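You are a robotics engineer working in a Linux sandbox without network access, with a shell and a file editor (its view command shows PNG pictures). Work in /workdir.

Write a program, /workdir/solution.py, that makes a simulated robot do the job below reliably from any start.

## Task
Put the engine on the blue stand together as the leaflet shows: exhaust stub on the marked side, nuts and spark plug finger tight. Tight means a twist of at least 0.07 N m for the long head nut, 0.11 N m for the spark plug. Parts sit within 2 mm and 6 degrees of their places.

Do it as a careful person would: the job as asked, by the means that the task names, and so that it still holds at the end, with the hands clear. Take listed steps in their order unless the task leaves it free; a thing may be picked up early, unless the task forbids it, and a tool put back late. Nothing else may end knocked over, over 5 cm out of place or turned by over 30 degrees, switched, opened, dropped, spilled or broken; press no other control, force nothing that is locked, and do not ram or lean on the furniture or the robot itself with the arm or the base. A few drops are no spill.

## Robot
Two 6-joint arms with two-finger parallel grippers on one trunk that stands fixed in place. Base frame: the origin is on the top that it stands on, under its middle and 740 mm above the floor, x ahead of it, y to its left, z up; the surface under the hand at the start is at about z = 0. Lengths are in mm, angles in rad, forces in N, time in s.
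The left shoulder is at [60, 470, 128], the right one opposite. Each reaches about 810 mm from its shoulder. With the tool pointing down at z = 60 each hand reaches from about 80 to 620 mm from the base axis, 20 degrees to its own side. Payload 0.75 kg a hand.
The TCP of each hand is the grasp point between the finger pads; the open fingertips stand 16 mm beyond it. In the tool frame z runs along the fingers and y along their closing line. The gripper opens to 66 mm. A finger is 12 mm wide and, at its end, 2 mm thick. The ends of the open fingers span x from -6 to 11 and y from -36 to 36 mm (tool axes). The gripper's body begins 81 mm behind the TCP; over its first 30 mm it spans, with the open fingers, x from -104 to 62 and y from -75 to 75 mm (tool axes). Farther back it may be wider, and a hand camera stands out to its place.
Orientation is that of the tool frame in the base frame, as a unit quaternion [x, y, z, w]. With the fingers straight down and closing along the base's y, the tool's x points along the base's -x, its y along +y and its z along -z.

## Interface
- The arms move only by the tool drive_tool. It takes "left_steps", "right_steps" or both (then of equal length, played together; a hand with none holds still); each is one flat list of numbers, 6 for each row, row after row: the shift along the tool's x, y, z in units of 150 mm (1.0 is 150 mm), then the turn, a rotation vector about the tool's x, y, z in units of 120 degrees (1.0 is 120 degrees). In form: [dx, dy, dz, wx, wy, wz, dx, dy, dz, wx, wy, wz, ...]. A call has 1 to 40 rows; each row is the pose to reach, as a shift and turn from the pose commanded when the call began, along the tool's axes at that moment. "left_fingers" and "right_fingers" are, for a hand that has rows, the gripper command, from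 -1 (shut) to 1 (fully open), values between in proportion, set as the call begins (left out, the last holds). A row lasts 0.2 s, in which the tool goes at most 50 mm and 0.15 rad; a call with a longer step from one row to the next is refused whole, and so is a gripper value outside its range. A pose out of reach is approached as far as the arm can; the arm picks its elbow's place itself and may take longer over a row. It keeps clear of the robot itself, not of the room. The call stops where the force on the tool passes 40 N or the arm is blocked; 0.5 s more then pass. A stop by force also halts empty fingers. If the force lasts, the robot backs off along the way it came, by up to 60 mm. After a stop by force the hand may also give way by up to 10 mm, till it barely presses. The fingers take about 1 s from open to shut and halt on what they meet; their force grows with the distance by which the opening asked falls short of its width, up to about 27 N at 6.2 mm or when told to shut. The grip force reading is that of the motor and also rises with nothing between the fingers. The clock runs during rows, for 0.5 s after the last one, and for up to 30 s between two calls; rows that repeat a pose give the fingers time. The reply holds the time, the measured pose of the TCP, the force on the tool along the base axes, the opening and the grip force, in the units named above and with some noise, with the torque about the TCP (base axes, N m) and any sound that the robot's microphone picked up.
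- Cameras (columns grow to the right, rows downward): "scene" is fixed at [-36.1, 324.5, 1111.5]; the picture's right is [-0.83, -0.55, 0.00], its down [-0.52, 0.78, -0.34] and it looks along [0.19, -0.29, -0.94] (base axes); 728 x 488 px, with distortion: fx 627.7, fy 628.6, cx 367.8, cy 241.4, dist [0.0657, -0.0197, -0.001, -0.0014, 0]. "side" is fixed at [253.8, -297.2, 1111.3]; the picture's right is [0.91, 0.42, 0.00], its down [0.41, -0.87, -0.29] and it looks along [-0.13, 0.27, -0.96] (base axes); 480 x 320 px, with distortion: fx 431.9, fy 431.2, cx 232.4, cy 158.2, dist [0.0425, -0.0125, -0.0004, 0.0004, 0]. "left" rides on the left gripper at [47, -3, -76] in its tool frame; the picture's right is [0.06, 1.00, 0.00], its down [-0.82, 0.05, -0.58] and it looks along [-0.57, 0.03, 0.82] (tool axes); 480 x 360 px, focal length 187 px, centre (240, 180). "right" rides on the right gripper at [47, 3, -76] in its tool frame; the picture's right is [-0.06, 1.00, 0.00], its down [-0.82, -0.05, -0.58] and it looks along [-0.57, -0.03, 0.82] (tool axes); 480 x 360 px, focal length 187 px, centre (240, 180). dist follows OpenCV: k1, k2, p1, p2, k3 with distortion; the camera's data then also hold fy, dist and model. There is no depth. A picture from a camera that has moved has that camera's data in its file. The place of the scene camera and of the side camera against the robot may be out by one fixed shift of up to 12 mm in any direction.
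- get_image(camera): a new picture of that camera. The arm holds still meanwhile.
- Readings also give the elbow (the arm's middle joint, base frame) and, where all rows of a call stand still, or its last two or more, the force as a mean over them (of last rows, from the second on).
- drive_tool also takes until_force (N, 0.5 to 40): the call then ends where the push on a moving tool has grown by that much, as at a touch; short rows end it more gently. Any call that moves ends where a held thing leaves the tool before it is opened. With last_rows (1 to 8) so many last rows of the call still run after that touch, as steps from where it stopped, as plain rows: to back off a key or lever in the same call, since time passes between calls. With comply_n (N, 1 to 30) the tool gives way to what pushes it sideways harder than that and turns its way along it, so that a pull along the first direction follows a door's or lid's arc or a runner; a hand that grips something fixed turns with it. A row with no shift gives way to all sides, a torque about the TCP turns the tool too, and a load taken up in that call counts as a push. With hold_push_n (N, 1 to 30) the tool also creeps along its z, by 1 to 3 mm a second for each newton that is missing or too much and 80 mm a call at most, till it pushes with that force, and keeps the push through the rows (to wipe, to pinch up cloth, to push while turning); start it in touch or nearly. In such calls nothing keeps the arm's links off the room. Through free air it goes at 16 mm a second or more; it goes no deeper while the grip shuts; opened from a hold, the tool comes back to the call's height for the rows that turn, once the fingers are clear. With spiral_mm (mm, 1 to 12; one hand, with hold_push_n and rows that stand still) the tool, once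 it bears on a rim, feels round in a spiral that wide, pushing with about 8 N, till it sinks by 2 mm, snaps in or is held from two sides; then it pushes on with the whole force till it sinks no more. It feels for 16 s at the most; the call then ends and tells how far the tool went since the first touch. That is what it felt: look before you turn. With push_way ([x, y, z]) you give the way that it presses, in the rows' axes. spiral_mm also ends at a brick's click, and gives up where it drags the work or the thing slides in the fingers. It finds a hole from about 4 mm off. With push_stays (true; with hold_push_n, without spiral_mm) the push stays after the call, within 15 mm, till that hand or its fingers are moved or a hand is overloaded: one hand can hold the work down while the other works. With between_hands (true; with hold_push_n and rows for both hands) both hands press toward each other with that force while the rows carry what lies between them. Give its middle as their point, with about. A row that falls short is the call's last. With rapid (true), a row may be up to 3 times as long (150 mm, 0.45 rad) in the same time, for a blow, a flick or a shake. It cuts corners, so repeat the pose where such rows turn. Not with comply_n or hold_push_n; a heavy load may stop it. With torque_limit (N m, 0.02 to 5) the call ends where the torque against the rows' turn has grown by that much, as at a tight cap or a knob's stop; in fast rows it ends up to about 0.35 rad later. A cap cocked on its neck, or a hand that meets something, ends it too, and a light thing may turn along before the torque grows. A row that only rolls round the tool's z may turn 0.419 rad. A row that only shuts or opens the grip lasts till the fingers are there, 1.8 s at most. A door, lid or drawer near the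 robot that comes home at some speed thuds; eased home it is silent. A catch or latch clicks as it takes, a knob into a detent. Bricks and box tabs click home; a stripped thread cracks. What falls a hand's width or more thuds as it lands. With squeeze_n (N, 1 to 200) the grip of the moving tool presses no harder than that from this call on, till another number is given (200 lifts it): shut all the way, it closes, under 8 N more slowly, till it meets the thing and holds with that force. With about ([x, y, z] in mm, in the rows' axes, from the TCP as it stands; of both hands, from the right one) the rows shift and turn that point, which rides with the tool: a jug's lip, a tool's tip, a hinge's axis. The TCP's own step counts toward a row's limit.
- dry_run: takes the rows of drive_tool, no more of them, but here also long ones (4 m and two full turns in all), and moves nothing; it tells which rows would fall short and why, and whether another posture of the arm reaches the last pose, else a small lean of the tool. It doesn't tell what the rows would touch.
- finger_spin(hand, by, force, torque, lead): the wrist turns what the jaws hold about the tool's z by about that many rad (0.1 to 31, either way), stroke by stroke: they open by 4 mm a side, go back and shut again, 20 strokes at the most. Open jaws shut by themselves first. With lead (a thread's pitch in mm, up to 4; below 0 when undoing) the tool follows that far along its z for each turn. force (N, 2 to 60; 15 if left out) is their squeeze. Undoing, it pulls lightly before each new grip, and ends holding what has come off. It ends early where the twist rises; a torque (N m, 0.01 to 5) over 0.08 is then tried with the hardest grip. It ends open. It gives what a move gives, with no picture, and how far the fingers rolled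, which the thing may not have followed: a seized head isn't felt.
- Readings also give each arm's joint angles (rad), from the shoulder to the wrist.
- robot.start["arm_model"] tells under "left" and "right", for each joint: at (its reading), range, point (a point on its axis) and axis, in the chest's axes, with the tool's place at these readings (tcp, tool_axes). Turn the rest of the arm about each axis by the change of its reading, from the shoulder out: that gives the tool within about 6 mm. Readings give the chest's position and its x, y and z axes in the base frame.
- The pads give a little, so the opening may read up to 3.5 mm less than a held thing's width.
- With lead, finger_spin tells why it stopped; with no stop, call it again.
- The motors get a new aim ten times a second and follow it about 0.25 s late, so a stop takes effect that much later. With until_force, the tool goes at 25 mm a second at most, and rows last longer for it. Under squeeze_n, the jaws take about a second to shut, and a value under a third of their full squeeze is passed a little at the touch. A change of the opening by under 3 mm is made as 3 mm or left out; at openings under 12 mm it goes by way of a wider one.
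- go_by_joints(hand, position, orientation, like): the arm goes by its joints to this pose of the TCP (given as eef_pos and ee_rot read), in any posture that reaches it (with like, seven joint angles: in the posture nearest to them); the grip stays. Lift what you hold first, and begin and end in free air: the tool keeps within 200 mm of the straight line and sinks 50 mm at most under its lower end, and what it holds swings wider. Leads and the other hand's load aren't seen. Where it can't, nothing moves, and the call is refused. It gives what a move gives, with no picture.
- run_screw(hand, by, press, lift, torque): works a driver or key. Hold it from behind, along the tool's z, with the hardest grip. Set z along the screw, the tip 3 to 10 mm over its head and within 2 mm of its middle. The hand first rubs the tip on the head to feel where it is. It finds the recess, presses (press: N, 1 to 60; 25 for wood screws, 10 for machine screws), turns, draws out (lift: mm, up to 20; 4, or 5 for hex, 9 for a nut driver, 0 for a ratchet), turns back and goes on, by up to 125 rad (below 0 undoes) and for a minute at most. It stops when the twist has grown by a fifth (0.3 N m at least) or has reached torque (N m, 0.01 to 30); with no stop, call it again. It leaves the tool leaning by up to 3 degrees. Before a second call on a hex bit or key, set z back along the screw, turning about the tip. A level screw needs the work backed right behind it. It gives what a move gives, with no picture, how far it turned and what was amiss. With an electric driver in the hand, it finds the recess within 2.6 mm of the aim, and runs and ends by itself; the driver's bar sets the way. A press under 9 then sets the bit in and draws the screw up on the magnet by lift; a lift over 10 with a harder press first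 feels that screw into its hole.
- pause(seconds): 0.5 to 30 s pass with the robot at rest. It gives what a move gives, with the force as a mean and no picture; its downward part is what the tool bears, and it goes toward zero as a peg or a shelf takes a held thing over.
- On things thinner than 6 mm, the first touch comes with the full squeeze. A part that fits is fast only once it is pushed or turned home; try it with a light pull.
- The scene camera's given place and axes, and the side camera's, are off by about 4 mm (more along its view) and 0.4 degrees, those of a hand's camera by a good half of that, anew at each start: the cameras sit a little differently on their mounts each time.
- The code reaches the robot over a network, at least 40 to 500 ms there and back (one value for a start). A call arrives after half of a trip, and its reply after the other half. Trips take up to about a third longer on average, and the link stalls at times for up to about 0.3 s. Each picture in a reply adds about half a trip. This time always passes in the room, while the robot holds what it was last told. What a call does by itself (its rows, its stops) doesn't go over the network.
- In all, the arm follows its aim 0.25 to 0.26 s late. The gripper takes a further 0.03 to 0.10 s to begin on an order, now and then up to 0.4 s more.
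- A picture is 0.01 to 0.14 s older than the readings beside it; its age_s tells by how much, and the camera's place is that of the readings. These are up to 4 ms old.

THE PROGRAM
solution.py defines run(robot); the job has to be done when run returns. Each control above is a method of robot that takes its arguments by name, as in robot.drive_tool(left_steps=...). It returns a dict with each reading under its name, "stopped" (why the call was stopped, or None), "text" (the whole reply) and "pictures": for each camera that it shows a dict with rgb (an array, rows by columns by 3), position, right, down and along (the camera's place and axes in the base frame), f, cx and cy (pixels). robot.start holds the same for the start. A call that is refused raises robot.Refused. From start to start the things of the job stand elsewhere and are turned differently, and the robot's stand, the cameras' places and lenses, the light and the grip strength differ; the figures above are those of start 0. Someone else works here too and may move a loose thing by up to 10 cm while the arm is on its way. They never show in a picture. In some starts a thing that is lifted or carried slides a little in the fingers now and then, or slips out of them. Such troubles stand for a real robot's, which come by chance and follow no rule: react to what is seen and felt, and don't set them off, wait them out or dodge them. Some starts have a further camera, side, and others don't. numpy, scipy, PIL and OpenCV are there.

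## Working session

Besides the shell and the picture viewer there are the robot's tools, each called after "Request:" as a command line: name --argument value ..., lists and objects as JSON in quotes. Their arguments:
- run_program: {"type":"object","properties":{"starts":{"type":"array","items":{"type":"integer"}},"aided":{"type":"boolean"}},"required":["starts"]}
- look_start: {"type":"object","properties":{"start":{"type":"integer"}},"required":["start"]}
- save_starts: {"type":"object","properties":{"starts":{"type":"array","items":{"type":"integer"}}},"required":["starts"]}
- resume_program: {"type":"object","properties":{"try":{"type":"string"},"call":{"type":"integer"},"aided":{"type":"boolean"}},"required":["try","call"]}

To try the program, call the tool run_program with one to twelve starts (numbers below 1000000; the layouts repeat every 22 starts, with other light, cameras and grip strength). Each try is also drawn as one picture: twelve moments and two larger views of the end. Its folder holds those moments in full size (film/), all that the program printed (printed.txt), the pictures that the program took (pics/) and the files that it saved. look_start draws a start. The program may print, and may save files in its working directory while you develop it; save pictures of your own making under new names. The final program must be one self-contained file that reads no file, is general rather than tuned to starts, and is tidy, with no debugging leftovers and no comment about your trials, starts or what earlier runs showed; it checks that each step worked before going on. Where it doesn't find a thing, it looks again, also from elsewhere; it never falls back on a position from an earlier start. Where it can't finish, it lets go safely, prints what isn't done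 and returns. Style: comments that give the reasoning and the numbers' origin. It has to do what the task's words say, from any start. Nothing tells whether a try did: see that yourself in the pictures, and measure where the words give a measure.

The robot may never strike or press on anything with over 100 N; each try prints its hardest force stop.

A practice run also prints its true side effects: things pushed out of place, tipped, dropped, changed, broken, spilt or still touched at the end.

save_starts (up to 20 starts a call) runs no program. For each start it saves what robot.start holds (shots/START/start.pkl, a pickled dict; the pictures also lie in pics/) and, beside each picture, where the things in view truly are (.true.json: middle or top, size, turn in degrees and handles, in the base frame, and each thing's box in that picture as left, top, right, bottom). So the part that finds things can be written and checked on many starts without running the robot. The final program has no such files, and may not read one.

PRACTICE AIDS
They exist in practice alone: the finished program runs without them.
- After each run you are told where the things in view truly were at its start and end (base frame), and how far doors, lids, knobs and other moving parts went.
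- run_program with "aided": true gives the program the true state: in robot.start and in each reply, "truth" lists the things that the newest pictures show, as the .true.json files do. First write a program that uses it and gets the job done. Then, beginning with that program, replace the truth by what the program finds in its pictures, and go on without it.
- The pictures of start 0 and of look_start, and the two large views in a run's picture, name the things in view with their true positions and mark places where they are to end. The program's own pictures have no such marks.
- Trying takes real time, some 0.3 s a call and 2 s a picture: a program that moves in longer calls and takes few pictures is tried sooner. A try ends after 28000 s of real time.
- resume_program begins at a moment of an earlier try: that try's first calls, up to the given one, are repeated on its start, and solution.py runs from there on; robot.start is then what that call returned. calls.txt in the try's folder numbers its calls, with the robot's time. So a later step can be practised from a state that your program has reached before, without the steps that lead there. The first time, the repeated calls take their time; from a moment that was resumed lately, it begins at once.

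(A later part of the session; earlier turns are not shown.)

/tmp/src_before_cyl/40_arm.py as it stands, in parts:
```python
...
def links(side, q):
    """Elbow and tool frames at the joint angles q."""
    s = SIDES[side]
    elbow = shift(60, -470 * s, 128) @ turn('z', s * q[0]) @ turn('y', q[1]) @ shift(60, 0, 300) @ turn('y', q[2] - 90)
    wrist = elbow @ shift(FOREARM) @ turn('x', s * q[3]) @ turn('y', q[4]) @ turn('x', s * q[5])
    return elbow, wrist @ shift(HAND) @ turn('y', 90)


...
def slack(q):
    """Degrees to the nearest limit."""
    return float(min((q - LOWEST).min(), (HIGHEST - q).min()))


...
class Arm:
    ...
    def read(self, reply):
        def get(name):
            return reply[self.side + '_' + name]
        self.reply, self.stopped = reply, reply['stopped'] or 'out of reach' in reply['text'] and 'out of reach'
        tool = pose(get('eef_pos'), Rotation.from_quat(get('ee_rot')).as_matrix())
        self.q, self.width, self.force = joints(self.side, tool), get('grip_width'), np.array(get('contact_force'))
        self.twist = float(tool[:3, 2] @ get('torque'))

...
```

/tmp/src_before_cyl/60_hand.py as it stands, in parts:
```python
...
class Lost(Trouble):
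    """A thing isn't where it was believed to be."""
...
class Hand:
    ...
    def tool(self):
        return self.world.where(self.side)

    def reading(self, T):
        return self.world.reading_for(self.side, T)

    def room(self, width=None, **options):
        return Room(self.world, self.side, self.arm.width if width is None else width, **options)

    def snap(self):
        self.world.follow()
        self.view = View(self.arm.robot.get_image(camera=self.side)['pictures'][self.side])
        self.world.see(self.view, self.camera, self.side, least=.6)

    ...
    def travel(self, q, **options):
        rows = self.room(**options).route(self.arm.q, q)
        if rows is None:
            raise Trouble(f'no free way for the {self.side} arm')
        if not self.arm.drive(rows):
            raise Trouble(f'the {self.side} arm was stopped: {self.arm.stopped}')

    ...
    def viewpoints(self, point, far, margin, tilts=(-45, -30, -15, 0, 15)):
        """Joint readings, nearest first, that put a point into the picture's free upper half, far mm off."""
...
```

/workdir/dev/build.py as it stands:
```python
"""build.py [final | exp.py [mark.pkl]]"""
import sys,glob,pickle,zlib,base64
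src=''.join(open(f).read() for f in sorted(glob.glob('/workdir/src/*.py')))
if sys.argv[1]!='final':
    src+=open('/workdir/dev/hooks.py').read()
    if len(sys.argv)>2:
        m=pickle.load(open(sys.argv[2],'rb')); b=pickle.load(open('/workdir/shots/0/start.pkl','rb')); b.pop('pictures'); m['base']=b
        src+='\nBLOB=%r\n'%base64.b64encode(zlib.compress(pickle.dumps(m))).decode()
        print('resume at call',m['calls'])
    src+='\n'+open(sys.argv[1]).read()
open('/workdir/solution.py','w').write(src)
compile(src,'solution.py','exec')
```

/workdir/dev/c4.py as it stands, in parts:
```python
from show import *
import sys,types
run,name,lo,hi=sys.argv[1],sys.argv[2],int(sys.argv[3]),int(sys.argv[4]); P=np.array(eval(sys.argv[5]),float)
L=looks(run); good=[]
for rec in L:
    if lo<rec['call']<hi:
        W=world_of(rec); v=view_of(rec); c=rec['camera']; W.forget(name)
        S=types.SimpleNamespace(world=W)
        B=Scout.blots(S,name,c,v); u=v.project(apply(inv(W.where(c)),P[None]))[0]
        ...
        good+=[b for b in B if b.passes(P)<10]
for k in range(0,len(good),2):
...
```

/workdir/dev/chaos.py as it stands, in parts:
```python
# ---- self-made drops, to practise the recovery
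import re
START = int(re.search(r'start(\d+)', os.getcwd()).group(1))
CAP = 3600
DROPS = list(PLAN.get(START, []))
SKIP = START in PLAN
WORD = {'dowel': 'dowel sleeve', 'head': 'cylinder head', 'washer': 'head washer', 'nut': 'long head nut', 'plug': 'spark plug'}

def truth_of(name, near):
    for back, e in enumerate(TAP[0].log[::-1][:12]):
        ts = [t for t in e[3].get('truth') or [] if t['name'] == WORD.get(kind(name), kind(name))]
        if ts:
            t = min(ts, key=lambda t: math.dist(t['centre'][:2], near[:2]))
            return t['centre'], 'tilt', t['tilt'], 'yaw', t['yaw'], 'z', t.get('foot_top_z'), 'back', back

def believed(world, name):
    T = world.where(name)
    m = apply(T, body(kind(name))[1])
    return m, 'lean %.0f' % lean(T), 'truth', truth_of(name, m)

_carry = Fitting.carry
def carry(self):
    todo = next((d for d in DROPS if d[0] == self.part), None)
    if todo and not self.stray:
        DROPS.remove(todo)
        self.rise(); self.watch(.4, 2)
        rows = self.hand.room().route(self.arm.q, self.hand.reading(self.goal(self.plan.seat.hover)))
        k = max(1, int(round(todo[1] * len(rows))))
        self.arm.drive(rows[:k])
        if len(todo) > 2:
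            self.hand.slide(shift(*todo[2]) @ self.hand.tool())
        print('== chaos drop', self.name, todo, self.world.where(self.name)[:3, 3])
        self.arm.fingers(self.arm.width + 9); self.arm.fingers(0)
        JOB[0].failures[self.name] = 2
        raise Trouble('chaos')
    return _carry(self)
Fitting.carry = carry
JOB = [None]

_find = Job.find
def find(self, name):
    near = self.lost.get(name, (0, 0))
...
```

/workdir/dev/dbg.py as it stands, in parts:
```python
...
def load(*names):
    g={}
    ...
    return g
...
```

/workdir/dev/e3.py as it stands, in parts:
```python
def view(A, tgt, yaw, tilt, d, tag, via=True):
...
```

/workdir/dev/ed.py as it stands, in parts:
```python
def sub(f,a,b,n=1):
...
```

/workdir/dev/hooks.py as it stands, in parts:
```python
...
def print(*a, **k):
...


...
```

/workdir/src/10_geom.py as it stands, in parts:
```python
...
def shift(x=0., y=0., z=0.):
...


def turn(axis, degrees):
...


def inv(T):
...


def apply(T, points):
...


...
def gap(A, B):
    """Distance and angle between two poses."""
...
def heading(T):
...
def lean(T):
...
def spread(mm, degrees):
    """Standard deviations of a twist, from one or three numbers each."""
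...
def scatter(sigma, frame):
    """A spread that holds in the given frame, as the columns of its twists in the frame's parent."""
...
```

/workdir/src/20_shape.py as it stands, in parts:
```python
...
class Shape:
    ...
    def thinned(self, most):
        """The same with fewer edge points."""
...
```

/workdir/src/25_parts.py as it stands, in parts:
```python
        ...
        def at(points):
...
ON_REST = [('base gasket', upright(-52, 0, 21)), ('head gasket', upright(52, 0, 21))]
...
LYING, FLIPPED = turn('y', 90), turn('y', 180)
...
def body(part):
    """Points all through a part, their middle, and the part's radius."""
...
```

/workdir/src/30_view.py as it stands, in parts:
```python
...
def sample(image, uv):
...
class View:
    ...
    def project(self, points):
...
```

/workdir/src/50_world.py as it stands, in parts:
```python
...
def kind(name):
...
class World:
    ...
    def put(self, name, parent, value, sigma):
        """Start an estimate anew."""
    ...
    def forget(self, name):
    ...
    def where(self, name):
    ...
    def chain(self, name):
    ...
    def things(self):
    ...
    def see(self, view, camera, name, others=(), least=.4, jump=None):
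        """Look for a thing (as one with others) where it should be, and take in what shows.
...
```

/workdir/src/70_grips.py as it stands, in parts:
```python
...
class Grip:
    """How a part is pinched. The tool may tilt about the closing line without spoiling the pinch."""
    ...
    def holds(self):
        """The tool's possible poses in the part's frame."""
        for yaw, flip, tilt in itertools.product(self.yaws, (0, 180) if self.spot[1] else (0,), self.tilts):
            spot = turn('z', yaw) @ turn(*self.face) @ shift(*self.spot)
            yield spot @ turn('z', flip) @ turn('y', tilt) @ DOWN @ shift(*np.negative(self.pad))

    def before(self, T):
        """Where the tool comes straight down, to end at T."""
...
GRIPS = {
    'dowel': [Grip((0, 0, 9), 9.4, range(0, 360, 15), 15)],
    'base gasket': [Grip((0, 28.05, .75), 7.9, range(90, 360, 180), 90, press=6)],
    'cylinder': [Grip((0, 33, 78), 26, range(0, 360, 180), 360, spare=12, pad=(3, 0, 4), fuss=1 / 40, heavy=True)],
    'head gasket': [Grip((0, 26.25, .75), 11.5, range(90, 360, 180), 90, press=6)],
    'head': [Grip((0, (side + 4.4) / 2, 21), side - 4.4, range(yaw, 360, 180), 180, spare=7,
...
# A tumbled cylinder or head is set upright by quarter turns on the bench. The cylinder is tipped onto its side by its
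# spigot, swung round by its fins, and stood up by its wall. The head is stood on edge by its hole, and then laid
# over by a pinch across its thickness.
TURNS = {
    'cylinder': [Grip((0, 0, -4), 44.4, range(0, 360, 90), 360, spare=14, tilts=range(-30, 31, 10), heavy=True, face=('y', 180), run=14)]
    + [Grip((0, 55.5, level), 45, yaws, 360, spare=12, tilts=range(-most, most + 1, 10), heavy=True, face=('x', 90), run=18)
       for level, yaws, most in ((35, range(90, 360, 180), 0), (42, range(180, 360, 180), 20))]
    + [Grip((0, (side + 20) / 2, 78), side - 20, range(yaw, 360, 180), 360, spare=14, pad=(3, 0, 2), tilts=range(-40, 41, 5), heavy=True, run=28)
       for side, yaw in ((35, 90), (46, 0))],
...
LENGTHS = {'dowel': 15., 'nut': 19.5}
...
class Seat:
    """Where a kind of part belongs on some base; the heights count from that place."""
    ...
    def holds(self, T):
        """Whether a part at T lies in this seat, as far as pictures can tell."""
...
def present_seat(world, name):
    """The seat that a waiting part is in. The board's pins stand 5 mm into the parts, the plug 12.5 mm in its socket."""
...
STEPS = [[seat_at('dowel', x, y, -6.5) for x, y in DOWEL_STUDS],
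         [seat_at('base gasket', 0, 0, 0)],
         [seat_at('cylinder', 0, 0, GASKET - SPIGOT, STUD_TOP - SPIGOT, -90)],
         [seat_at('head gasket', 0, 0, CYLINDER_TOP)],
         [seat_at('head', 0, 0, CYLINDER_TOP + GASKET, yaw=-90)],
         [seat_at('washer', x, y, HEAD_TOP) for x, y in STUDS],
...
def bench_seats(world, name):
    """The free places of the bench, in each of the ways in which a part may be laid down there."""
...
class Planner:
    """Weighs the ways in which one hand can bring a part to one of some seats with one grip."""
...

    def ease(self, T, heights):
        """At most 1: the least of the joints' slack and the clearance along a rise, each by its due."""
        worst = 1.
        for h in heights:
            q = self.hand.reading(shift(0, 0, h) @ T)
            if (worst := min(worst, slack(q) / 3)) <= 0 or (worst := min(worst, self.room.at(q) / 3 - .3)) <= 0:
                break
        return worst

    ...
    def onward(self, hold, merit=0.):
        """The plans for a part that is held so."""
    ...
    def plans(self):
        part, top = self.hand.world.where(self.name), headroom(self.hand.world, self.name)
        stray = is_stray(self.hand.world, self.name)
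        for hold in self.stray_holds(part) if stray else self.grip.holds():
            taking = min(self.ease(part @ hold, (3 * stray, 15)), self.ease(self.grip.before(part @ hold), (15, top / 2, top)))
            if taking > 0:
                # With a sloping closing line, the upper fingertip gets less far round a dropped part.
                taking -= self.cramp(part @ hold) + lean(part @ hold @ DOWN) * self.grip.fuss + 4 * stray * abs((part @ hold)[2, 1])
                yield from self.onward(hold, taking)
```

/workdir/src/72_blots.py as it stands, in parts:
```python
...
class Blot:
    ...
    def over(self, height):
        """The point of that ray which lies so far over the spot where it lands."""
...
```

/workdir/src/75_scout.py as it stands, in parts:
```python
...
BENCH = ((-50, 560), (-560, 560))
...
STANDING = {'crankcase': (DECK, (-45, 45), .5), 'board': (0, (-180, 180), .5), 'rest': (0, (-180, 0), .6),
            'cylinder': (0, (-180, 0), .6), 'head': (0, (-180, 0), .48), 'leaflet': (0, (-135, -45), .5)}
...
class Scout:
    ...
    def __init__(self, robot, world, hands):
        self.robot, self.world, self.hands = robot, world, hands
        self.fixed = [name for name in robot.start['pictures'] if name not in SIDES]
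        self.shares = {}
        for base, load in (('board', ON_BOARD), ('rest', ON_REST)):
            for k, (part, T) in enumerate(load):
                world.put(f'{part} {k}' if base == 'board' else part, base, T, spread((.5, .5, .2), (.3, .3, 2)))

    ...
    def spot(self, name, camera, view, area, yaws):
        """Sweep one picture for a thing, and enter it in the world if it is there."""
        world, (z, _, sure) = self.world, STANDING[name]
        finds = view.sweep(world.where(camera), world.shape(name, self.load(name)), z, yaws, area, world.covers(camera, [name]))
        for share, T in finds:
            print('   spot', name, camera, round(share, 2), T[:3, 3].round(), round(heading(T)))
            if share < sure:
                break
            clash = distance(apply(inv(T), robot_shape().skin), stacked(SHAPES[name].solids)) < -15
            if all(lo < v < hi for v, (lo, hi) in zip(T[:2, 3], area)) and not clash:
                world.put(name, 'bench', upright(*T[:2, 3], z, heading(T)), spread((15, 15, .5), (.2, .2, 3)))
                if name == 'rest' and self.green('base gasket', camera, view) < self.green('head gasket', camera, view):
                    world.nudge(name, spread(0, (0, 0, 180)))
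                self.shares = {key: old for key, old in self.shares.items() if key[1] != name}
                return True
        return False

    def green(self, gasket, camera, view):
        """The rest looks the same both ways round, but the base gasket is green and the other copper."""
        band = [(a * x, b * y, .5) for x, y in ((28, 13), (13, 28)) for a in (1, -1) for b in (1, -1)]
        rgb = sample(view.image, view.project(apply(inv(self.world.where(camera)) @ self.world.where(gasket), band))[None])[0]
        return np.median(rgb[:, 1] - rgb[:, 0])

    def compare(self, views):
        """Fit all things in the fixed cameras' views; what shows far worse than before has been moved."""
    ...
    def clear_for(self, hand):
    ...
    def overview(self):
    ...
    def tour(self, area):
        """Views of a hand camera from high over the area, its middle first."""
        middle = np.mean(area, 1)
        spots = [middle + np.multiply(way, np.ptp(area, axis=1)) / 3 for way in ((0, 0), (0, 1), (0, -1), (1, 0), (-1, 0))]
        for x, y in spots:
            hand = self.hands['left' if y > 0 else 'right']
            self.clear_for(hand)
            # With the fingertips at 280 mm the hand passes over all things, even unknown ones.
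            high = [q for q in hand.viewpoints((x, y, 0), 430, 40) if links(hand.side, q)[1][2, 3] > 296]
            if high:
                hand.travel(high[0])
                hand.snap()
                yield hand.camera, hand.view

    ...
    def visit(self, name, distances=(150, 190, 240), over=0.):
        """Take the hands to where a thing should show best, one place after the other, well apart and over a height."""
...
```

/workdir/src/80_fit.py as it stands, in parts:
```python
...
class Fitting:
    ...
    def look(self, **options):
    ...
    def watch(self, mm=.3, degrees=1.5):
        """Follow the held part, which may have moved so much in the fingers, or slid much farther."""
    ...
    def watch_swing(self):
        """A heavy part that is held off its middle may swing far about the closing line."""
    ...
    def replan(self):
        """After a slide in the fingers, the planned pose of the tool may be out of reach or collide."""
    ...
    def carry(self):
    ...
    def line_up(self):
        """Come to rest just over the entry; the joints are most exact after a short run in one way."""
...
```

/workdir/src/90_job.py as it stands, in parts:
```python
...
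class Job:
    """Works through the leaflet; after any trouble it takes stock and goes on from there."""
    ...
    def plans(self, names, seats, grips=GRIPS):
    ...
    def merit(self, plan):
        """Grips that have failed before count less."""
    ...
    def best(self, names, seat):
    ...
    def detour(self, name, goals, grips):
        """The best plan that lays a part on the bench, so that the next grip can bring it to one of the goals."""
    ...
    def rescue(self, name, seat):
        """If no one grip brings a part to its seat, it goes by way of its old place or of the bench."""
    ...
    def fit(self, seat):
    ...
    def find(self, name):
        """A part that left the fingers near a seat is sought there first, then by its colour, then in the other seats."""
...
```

```bash
cd /workdir; sed -n '/^def restore/,/^def /p' dev/hooks.py | head -20; cat > dev/mk.py <<'E'
from dbg import *
import zlib,base64,time,io,contextlib
globals().update(load())
SEATS=[s for st in STEPS for s in st]
def job_at(path):
    b=open(path,'rb').read()
    try: m=pickle.loads(b)
    except Exception: m=pickle.loads(zlib.decompress(b))
    class R: start=dict(m['base'],pictures=m['pictures'])
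    job=Job(R); W=job.world; st=m['state']
    for k in('parent','value','slot','last_q'): setattr(W,k,dict(st[k]))
    W.cov=st['cov'].astype(float)
    for s,a in W.arms.items(): vars(a).update(st['arms'][s])
    own=m['own']; job.fitted={SEATS[k]:n for k,n in own['fitted'].items()}; job.homes={n:Seat(*h) for n,h in own.get('old',{}).items()}
    for s,h in job.hands.items(): h.home=m['homes'][s]
    return job
if __name__=='__main__':
    job=job_at(sys.argv[1]); W=job.world; name=sys.argv[2]; P=W.where(name)
    print('axes x',P[:3,0].round(2),'y',P[:3,1].round(2),'z',P[:3,2].round(2),'mid',apply(P,body(kind(name))[1]).round())
    for n in ('leaflet','head','crankcase'): print(n,W.where(n)[:3,3].round(),round(heading(W.where(n))))
    seats=bench_seats(W,name)
    for hand in job.hands.values():
        for g in TURNS[name]:
            pl=Planner(hand,name,seats,g); c=collections.Counter(); ok=[]
            for hold in g.holds():
                T=P@hold
                if T[2,2]>.3: c['up']+=1; continue
                why='ok'
                for U,h in ((T,0),(T,15),(g.before(T),15),(g.before(T),40),(g.before(T),80)):
                    q=hand.reading(shift(0,0,h)@U)
                    if slack(q)<=0: why='reach%d'%h; break
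                    if pl.room.at(q)<.9: why='room%d'%h; break
                c[why]+=1
                if why=='ok': ok.append(hold)
            print(hand.side,g.spot,dict(c),'onward',sum(1 for h in ok[:3] for _ in pl.onward(h)),flush=True)
E
cd dev; python3 mk.py ../runs/036_start326/mark_0143.pkl cylinder; sed -n '/^def leaflet_shape/,/^def /p' ../src/25_parts.py
```

```text
def restore(w, st):
    for k in ('parent', 'value', 'slot', 'cov', 'last_q'):
        setattr(w, k, st[k])
    for s, a in w.arms.items():
        old = dict(st['arms'][s])
        if old['doubt'].shape != (18, 18):
            old = {k: old[k] for k in ('q', 'aim', 'way', 'width', 'sag', 'friction')}
        vars(a).update(old)


TAP = [None]
LOOKS = []
def flush_looks():
def leaflet_shape():
    """A tent of card that faces its own -y."""
    s = Shape(8)
    face = [(-210, -96.5, 0), (210, -96.5, 0), (210, 0, 265), (-210, 0, 265)]
    for k, weight in enumerate((2, 1, .3, 1)):
        s.line(face[k], face[(k + 1) % 4], sign=1, weight=weight)
    s.hull(face + [(-210, 96.5, 0), (210, 96.5, 0)])
    return s


@functools.lru_cache(maxsize=None)
def gripper_shape(width):Traceback (most recent call last):
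  File "/workdir/dev/mk.py", line 18, in <module>
    job=job_at(sys.argv[1]); W=job.world; name=sys.argv[2]; P=W.where(name)
  File "/workdir/dev/mk.py", line 9, in job_at
    class R: start=dict(m['base'],pictures=m['pictures'])
  File "/workdir/dev/mk.py", line 9, in R
    class R: start=dict(m['base'],pictures=m['pictures'])
                        ~^^^^^^^^
KeyError: 'base'
```

```bash
cd /workdir; sed -n '/^def marked/,/^def wrapped/p' dev/hooks.py | head -40; grep -n "base" dev/build.py
```

```text
def marked(name):
    f = getattr(Job, name)
    def g(self, what):
        mark(self, '%s %s' % (name, '%s %d' % (what.kind, SEATS.index(what)) if isinstance(what, Seat) else getattr(what, 'side', what)))
        return f(self, what)
    setattr(Job, name, g)
for _name in ('fit', 'screw', 'calibrate', 'find'):
    marked(_name)


def wrapped(main):
2:import sys,glob,pickle,zlib,base64
7:        m=pickle.load(open(sys.argv[2],'rb')); b=pickle.load(open('/workdir/shots/0/start.pkl','rb')); b.pop('pictures'); m['base']=b
8:        src+='\nBLOB=%r\n'%base64.b64encode(zlib.compress(pickle.dumps(m))).decode()
```

```bash
cd /workdir/dev; sed -i "s|class R: start=dict(m\['base'\],pictures=m\['pictures'\])|class R: start=dict(pickle.load(open('/workdir/shots/0/start.pkl','rb')),pictures=m['pictures'])|" mk.py; python3 mk.py ../runs/036_start326/mark_0143.pkl cylinder; python3 show.py 36/326 >/dev/null 2>&1; BOX='(120,0,360,240)' SZ=600 python3 show.py 36/326 138 140 142 143
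```

```text
axes x [-0. -1. -0.] y [ 0.32  0.   -0.95] z [ 0.95 -0.01  0.32] mid [312. 193.  51.]
leaflet [461. 189.   0.] -90
head [273. 256.   0.] -68
crankcase [202. -79. 118.] 0
left (0, 0, -4) {'reach0': 11, 'up': 16, 'room0': 1} onward 0
left (0, 55.5, 35) {'reach0': 2, 'room0': 2} onward 0
left (0, 55.5, 42) {'up': 10} onward 0
left (0, 27.5, 78) {'room0': 30, 'reach0': 34, 'up': 4} onward 0
left (0, 33.0, 78) {'room0': 30, 'reach0': 38} onward 0
right (0, 0, -4) {'reach0': 12, 'up': 16} onward 0
right (0, 55.5, 35) {'room0': 2, 'reach0': 2} onward 0
right (0, 55.5, 42) {'up': 10} onward 0
right (0, 27.5, 78) {'reach0': 64, 'up': 4} onward 0
right (0, 33.0, 78) {'reach0': 68} onward 0
```

View /workdir/v/a.png

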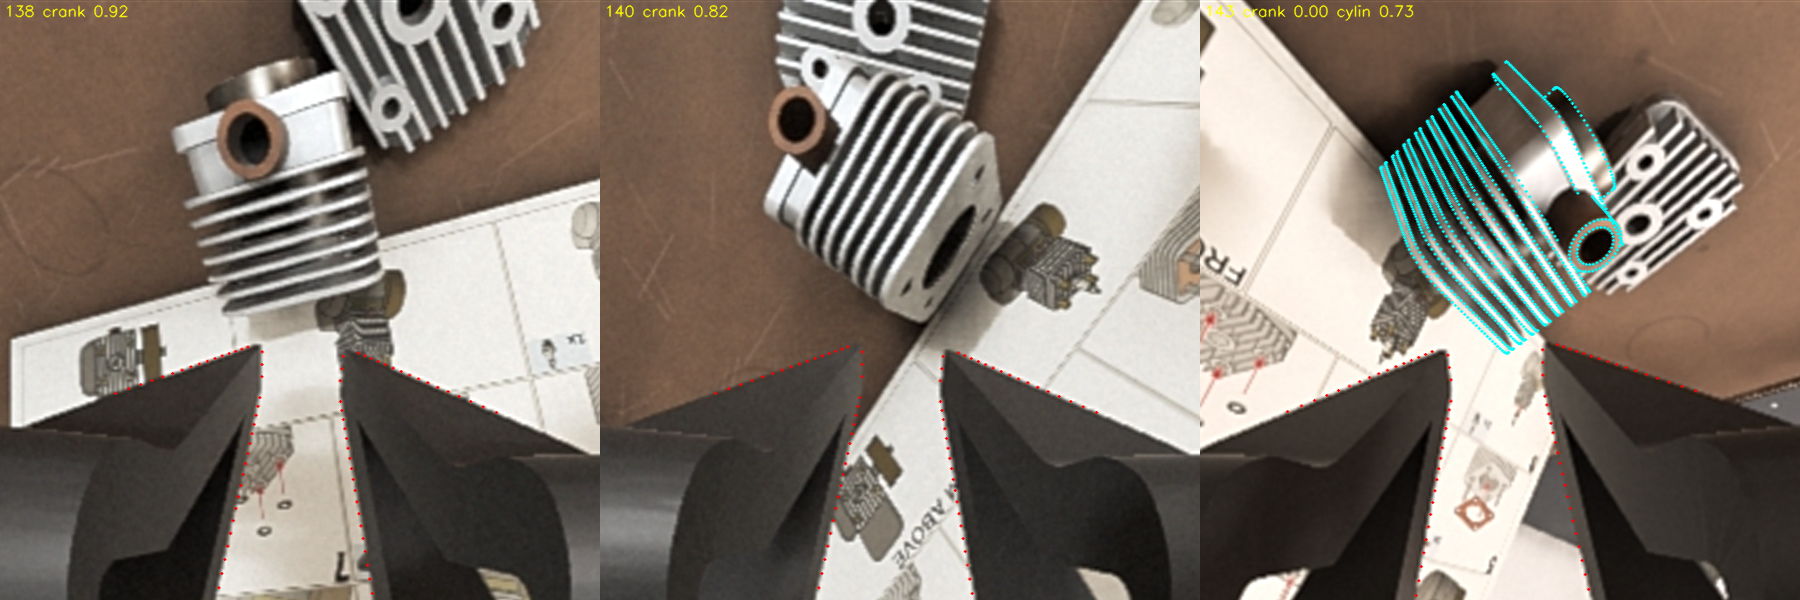

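```bash
cd /workdir; cat > /tmp/e4.py <<'E'
from ed import sub
# 1 clearance
sub('src/70_grips.py', """    def ease(self, T, heights):""", """    def ease(self, T, heights, due=3.):""")
sub('src/70_grips.py', """self.room.at(q) / 3 - .3)) <= 0:""", """(self.room.at(q) - .9) / due)) <= 0:""")
sub('src/70_grips.py', """            taking = min(self.ease(part @ hold, (3 * stray, 15)), self.ease(self.grip.before(part @ hold), (15, top / 2, top)))
""", """            before = self.grip.before(part @ hold)
            # Higher up, the hand is less exact, and only the gripper's body can be near something.
            taking = min(self.ease(part @ hold, (3 * stray, 15)), self.ease(before, (15,)), self.ease(before, (top / 2, top), top / 8))
""")
# 5 stub grip
sub('src/70_grips.py', """(0, 180) if self.spot[1] else (0,)""", """(0, 180) if any(self.spot[:2]) else (0,)""")
sub('src/70_grips.py', """heavy=True, face=('y', 180), run=14)]
""", """heavy=True, face=('y', 180), run=14),
                 Grip((-21, 0, 48), 20, range(270, 360, 90), 360, spare=14, tilts=range(-40, 41, 10), heavy=True, face=('y', 90), run=18)]
""")
sub('src/70_grips.py', "spigot, swung round by its fins, and", "spigot, swung round by its stub or fins, and")
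# 3 green
sub('src/75_scout.py', """                if name == 'rest' and self.green('base gasket', camera, view) < self.green('head gasket', camera, view):
""", """                if name == 'rest' and self.green(0, camera, view) < self.green(1, camera, view):
""")
sub('src/75_scout.py', """    def green(self, gasket, camera, view):""", """    def green(self, end, camera, view):""")
sub('src/75_scout.py', """        rgb = sample(view.image, view.project(apply(inv(self.world.where(camera)) @ self.world.where(gasket), band))[None])[0]
""", """        seen = inv(self.world.where(camera)) @ self.world.where('rest') @ ON_REST[end][1]
        rgb = sample(view.image, view.project(apply(seen, band))[None])[0]
""")
# 2 hints
sub('src/75_scout.py', """        self.shares = {}
        for base""", """        self.shares, self.hints = {}, []
        for base""")
sub('src/75_scout.py', """            if share < sure:
                break
""", """            if share < sure:
                self.hints += [(share, T[:2, 3])] * int(share > sure - .2)
                break
""")
sub('src/75_scout.py', """        \"\"\"Views of a hand camera from high over the area, its middle first.\"\"\"
        middle = np.mean(area, 1)
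        spots = [middle + np.multiply(way, np.ptp(area, axis=1)) / 3 for way in ((0, 0), (0, 1), (0, -1), (1, 0), (-1, 0))]
        for x, y in spots:
""", """        \"\"\"Views of a hand camera from high up: first over what nearly matched, since it may be half hidden, then all over.\"\"\"
        spots = [(250, 0), (130, 270), (130, -270), (400, 300), (400, -300), (60, 130), (60, -130), (460, 0)]
        while spots:
            hint = max(self.hints, key=lambda hint: hint[0], default=None)
            x, y = hint[1] if hint and len(spots) % 2 == 0 else spots[0]
""")
E
sed -n '/def tour/,/raise Lost(name)/p' src/75_scout.py; grep -n "search(\|\.spot(\|tour(" src/*.py; grep -n "^STUB" src/25_parts.py
```

```text
    def tour(self, area):
        """Views of a hand camera from high over the area, its middle first."""
        middle = np.mean(area, 1)
        spots = [middle + np.multiply(way, np.ptp(area, axis=1)) / 3 for way in ((0, 0), (0, 1), (0, -1), (1, 0), (-1, 0))]
        for x, y in spots:
            hand = self.hands['left' if y > 0 else 'right']
            self.clear_for(hand)
            # With the fingertips at 280 mm the hand passes over all things, even unknown ones.
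            high = [q for q in hand.viewpoints((x, y, 0), 430, 40) if links(hand.side, q)[1][2, 3] > 296]
            if high:
                hand.travel(high[0])
                hand.snap()
                yield hand.camera, hand.view

    def search(self, name, area=BENCH):
        """Look anew, with the fixed cameras and then from the hands."""
        self.world.forget(name)
        views = self.overview()
        for camera, view in itertools.chain(views, self.tour(area)):
            if self.spot(name, camera, view, area, (-180, 180) if name == 'crankcase' else STANDING[name][1]):
                return self.compare(views)
        raise Lost(name)
src/30_view.py:176:    def search(self, shape, T, reach, covers=(), most=350):
src/30_view.py:205:            # search() covers slides; the three strongest other changes of the outline are tried in steps of 2 px.
src/30_view.py:213:                score, by = self.search(shape, prior @ twist(ways @ step), int(min(60, 3 + 3 * stray)), covers)
src/30_view.py:217:                    step = step + slide @ self.search(shape, prior @ twist(ways @ step), 5, covers)[1]
src/30_view.py:236:            score, by = self.search(sparse, back @ T, reach, covers)
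src/72_blots.py:107:            finds = [view.search(sparse, blot.back @ T, 24, most=120) for view, blot in zip(rough, blots)]
src/75_scout.py:74:    def tour(self, area):
src/75_scout.py:88:    def search(self, name, area=BENCH):
src/75_scout.py:92:        for camera, view in itertools.chain(views, self.tour(area)):
src/75_scout.py:93:            if self.spot(name, camera, view, area, (-180, 180) if name == 'crankcase' else STANDING[name][1]):
src/75_scout.py:248:            any(self.spot(name, camera, view, BENCH, yaws) for camera, view in (near + views if name == 'leaflet' else views + near))
src/90_job.py:40:    def detour(self, name, goals, grips):
src/90_job.py:61:            return self.detour(name, [goal for goal in bench_seats(world, name) if lean(goal.place) < 45], TURNS)
src/90_job.py:69:        return self.detour(name, [seat], GRIPS) or self.best([name], seat)
src/90_job.py:119:            return scout.search(name)
src/90_job.py:132:            scout.search(name)
13:STUB = shift(0, 0, 25) @ turn('x', 90)    # the exhaust stub's axis (z) in the cylinder
```

```bash
cd /workdir; python3 - <<'E'
s=open('/tmp/e4.py').read()
i=s.index("sub('src/75_scout.py', \"\"\"        \\\"\\\"\\\"Views of a hand camera")
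s=s[:i].replace('(-21, 0, 48)','(-22, 0, 48)')
s+='''
import re
t=open('src/75_scout.py').read()
a,b=t.index('    def tour(self, area):'),t.index('    def visit(self')
t=t[:a]+"""    def tour(self):
        \\"\\"\\"Views of a hand camera from high up: first over what nearly matched, since it may be half hidden, then all over.\\"\\"\\"
        hints = [spot for _, spot in sorted(self.hints, key=lambda hint: -hint[0])[:2]]
        for x, y in hints + [(250, 0), (130, 250), (130, -250), (380, 330), (380, -330), (460, 0)]:
            for hand in list(self.hands.values())[::1 if y > 0 else -1]:
                # With the fingertips at 280 mm the hand passes over all things, even unknown ones.
                if high := [q for q in hand.viewpoints((x, y, 0), 430, 40) if links(hand.side, q)[1][2, 3] > 296]:
                    self.clear_for(hand)
                    hand.travel(high[0])
                    hand.snap()
                    yield hand.camera, hand.view
                    break

    def search(self, name):
        \\"\\"\\"Look anew, with the fixed cameras and then from the hands.\\"\\"\\"
        self.world.forget(name)
        views, self.hints = self.overview(), []
        for camera, view in itertools.chain(views, self.tour()):
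            if self.spot(name, camera, view, (-180, 180) if name == 'crankcase' else STANDING[name][1]):
                return self.compare(views)
        raise Lost(name)

"""+t[b:]
t=t.replace("def spot(self, name, camera, view, area, yaws)","def spot(self, name, camera, view, yaws)").replace("z, yaws, area, world.covers","z, yaws, BENCH, world.covers").replace("zip(T[:2, 3], area))","zip(T[:2, 3], BENCH))").replace("self.spot(name, camera, view, BENCH, yaws)","self.spot(name, camera, view, yaws)")
open('src/75_scout.py','w').write(t)
# 4 compact blots
sub('src/72_blots.py', """        # In squares of the part's radius""", """        self.reach = np.linalg.norm(pixels - pixels.mean(0), axis=1).max() * apply(self.back, self.spot)[2] / view.focal[0] / body(part)[2]
        # In squares of the part's radius""")
sub('src/75_scout.py', "if .15 < blot.area < 5 and abs", "if .15 < blot.area < 5 and (blot.reach < 1.7 or paint != 'black') and abs")
# 6 swing
t=open('src/80_fit.py').read()
a,b=t.index('    def watch_swing(self):'),t.index('    def replan(self):')
t=t[:a]+"""    def find_swing(self, least):
        \\"\\"\\"A heavy part may swing far about the closing line; try all such swings in the last picture.\\"\\"\\"
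        world, hand = self.world, self.hand
        mount, pinch = world.value[hand.camera], inv(world.value[self.name]) @ shift(*self.grip.pad)
        ways, covers = scatter(spread(1.5, (2, 4, 2)), pinch), world.covers(hand.camera, [self.name])
        shape = world.shape(self.name).thinned(700)
        swings = [inv(mount) @ shift(*self.grip.pad) @ turn('y', angle) @ inv(pinch) for angle in range(-50, 51, 10)]
        T, share, _ = max((hand.view.find(shape, T, ways @ ways.T, covers) for T in swings), key=lambda fit: fit[1])
        print('swing', least, share, lean(world.where(self.name)), lean(hand.tool() @ mount @ T))
        if share > least:
            world.put(self.name, hand.side, mount @ T, ways / 2)
            hand.see(self.name)

"""+t[b:]
open('src/80_fit.py','w').write(t)
sub('src/80_fit.py', """        self.look(jump=scatter(spread((1.2, .4, 3.5), (3, 7, 3)), pinch))
""", """        if (share := self.look(jump=scatter(spread((1.2, .4, 3.5), (3, 7, 3)), pinch))) < .5 and self.grip.heavy:
            # A wrong pose still finds about 0.3 of its edges.
            self.find_swing(max(.35, share + .1))
""")
sub('src/80_fit.py', """                    self.watch_swing()
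""", """                    self.watch(1, 3)
""")
sub('src/80_fit.py', """        for _ in range(5):
            self.line_up()
""", """        for _ in range(5):
            if self.replan():
                self.carry()
            self.line_up()
""")
sub('src/80_fit.py', """        self.pinch, self.tumbled = self.grip.width, self.grip not in GRIPS[self.part]
""", """        self.pinch, self.tumbled, self.returned = self.grip.width, self.grip not in GRIPS[self.part], False
""")
sub('src/80_fit.py', """        self.plan = dataclasses.replace(self.plan, seat=self.origin, place=self.origin.place, drop=0)
""", """        self.plan, self.returned = dataclasses.replace(self.plan, seat=self.origin, place=self.origin.place, drop=0), True
""")
sub('src/90_job.py', "fitting.plan.seat is fitting.origin or", "fitting.returned or")
# 7 detour after failures
sub('src/90_job.py', """    def detour(self, name, goals, grips):
        \\"\\"\\"The best plan that lays a part on the bench, so that the next grip can bring it to one of the goals.\\"\\"\\"
""", """    def detour(self, name, goals, grips, least=-math.inf):
        \\"\\"\\"The best plan that lays a part on the bench, so that a next one of more than the least merit brings it to a goal.\\"\\"\\"
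""")
sub('src/90_job.py', "or any(self.plans([name], goals, grips)):", "or any(self.merit(onward) > least for onward in self.plans([name], goals, grips)):")
t=open('src/90_job.py').read()
a,b=t.index('    def rescue(self'),t.index('    def fit(self')
t=t[:a]+"""    def rescue(self, name, seat):
        \\"\\"\\"If no one grip brings a part to its seat, it goes by way of its old place or of the bench.\\"\\"\\"
        world = self.world
        if name in TURNS and lean(world.where(name)) > 30:
            return self.detour(name, [goal for goal in bench_seats(world, name) if lean(goal.place) < 45], TURNS)
        for goal in [seat] if name in TURNS else [seat, self.homes[name]]:
            plan = self.best([name], goal)
            if not plan and seat.kind in LENGTHS and lean(world.where(name)) > 45:
                world.put(name, 'bench', world.where(name) @ shift(0, 0, LENGTHS[seat.kind]) @ FLIPPED, spread(1.5, 3))
                plan = self.best([name], goal)
            if plan and self.merit(plan) == plan.merit:
                return plan
        plan = self.best([name], seat)
        return self.detour(name, [seat], GRIPS, plan.merit if plan else -math.inf) or plan

    def plan(self, seat):
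        \\"\\"\\"What lies astray goes first.\\"\\"\\"
        world = self.world
        waiting = [name for name in world.things() if kind(name) == seat.kind and name not in self.fitted.values()]
        for name in waiting:
            home = self.homes.setdefault(name, present_seat(world, name))
            if name in TURNS or world.parent[name] != home.base or max(gap(world.value[name], home.place)) > 15:
                if plan := self.rescue(name, seat):
                    return plan
        return self.best([name for name in waiting if lean(world.where(name)) < 30], seat)

"""+t[b:]
open('src/90_job.py','w').write(t)
'''
open('/tmp/e4.py','w').write(s)
E
PYTHONPATH=dev python3 /tmp/e4.py && cd dev && python3 mk.py ../runs/036_start326/mark_0143.pkl cylinder && python3 c4.py 36/318 'washer 3' 273 340 '(277,-134,13)' | cut -c1-200 | grep "(\|True"
```

```text
axes x [-0. -1. -0.] y [ 0.32  0.   -0.95] z [ 0.95 -0.01  0.32] mid [312. 193.  51.]
leaflet [461. 189.   0.] -90
head [273. 256.   0.] -68
crankcase [202. -79. 118.] 0
left (0, 0, -4) {'reach0': 11, 'up': 16, 'room0': 1} onward 0
left (-22, 0, 48) {'ok': 13, 'reach0': 4, 'room0': 1} onward 0
left (0, 55.5, 35) {'reach0': 2, 'room0': 2} onward 0
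left (0, 55.5, 42) {'up': 10} onward 0
left (0, 27.5, 78) {'room0': 30, 'reach0': 34, 'up': 4} onward 0
left (0, 33.0, 78) {'room0': 30, 'reach0': 38} onward 0
right (0, 0, -4) {'reach0': 12, 'up': 16} onward 0
right (-22, 0, 48) {'reach0': 18} onward 0
right (0, 55.5, 35) {'room0': 2, 'reach0': 2} onward 0
right (0, 55.5, 42) {'up': 10} onward 0
right (0, 27.5, 78) {'reach0': 64, 'up': 4} onward 0
right (0, 33.0, 78) {'reach0': 68} onward 0
278 right uv [195.  86.] *(278,-136,10|1.1)
291 left  uv [271. 295.] (441,137,0|0.2)
300 right uv [-13485. -39959.] (3,-54,0|0.2) (47,204,14|2.4) (54,297,15|1.3) (-9,208,13|1.9)
309 right uv [ 297. -168.] (7,-53,0|0.2)
313 left  uv [256.  79.] (333,-168,4|0.2) (273,-212,18|0.2) (192,-246,20|0.2)
315 left  uv [329.  78.] (285,-128,1|0.3) *(278,-136,10|1.0) (338,-171,2|0.3) (304,-173,18|0.2) (274,-212,18|0.3)
317 left  uv [ 487. -207.] (-10,198,15|0.8) (-45,186,0|0.6)
323 right uv [ -100. -1104.] (-39,194,0|0.3) (54,303,16|0.4) (-0,319,14|1.3)
327 left  uv [334. 101.] (49,25,0|0.2) (306,-174,18|0.2) (274,-212,18|0.2)
336 right uv [196.  82.] (274,-213,16|0.2) *(278,-135,11|1.1)
[ 277.1 -135.2   10.4] 0.0 True
[ 277.6 -134.5   10.2] 0.0 True
```

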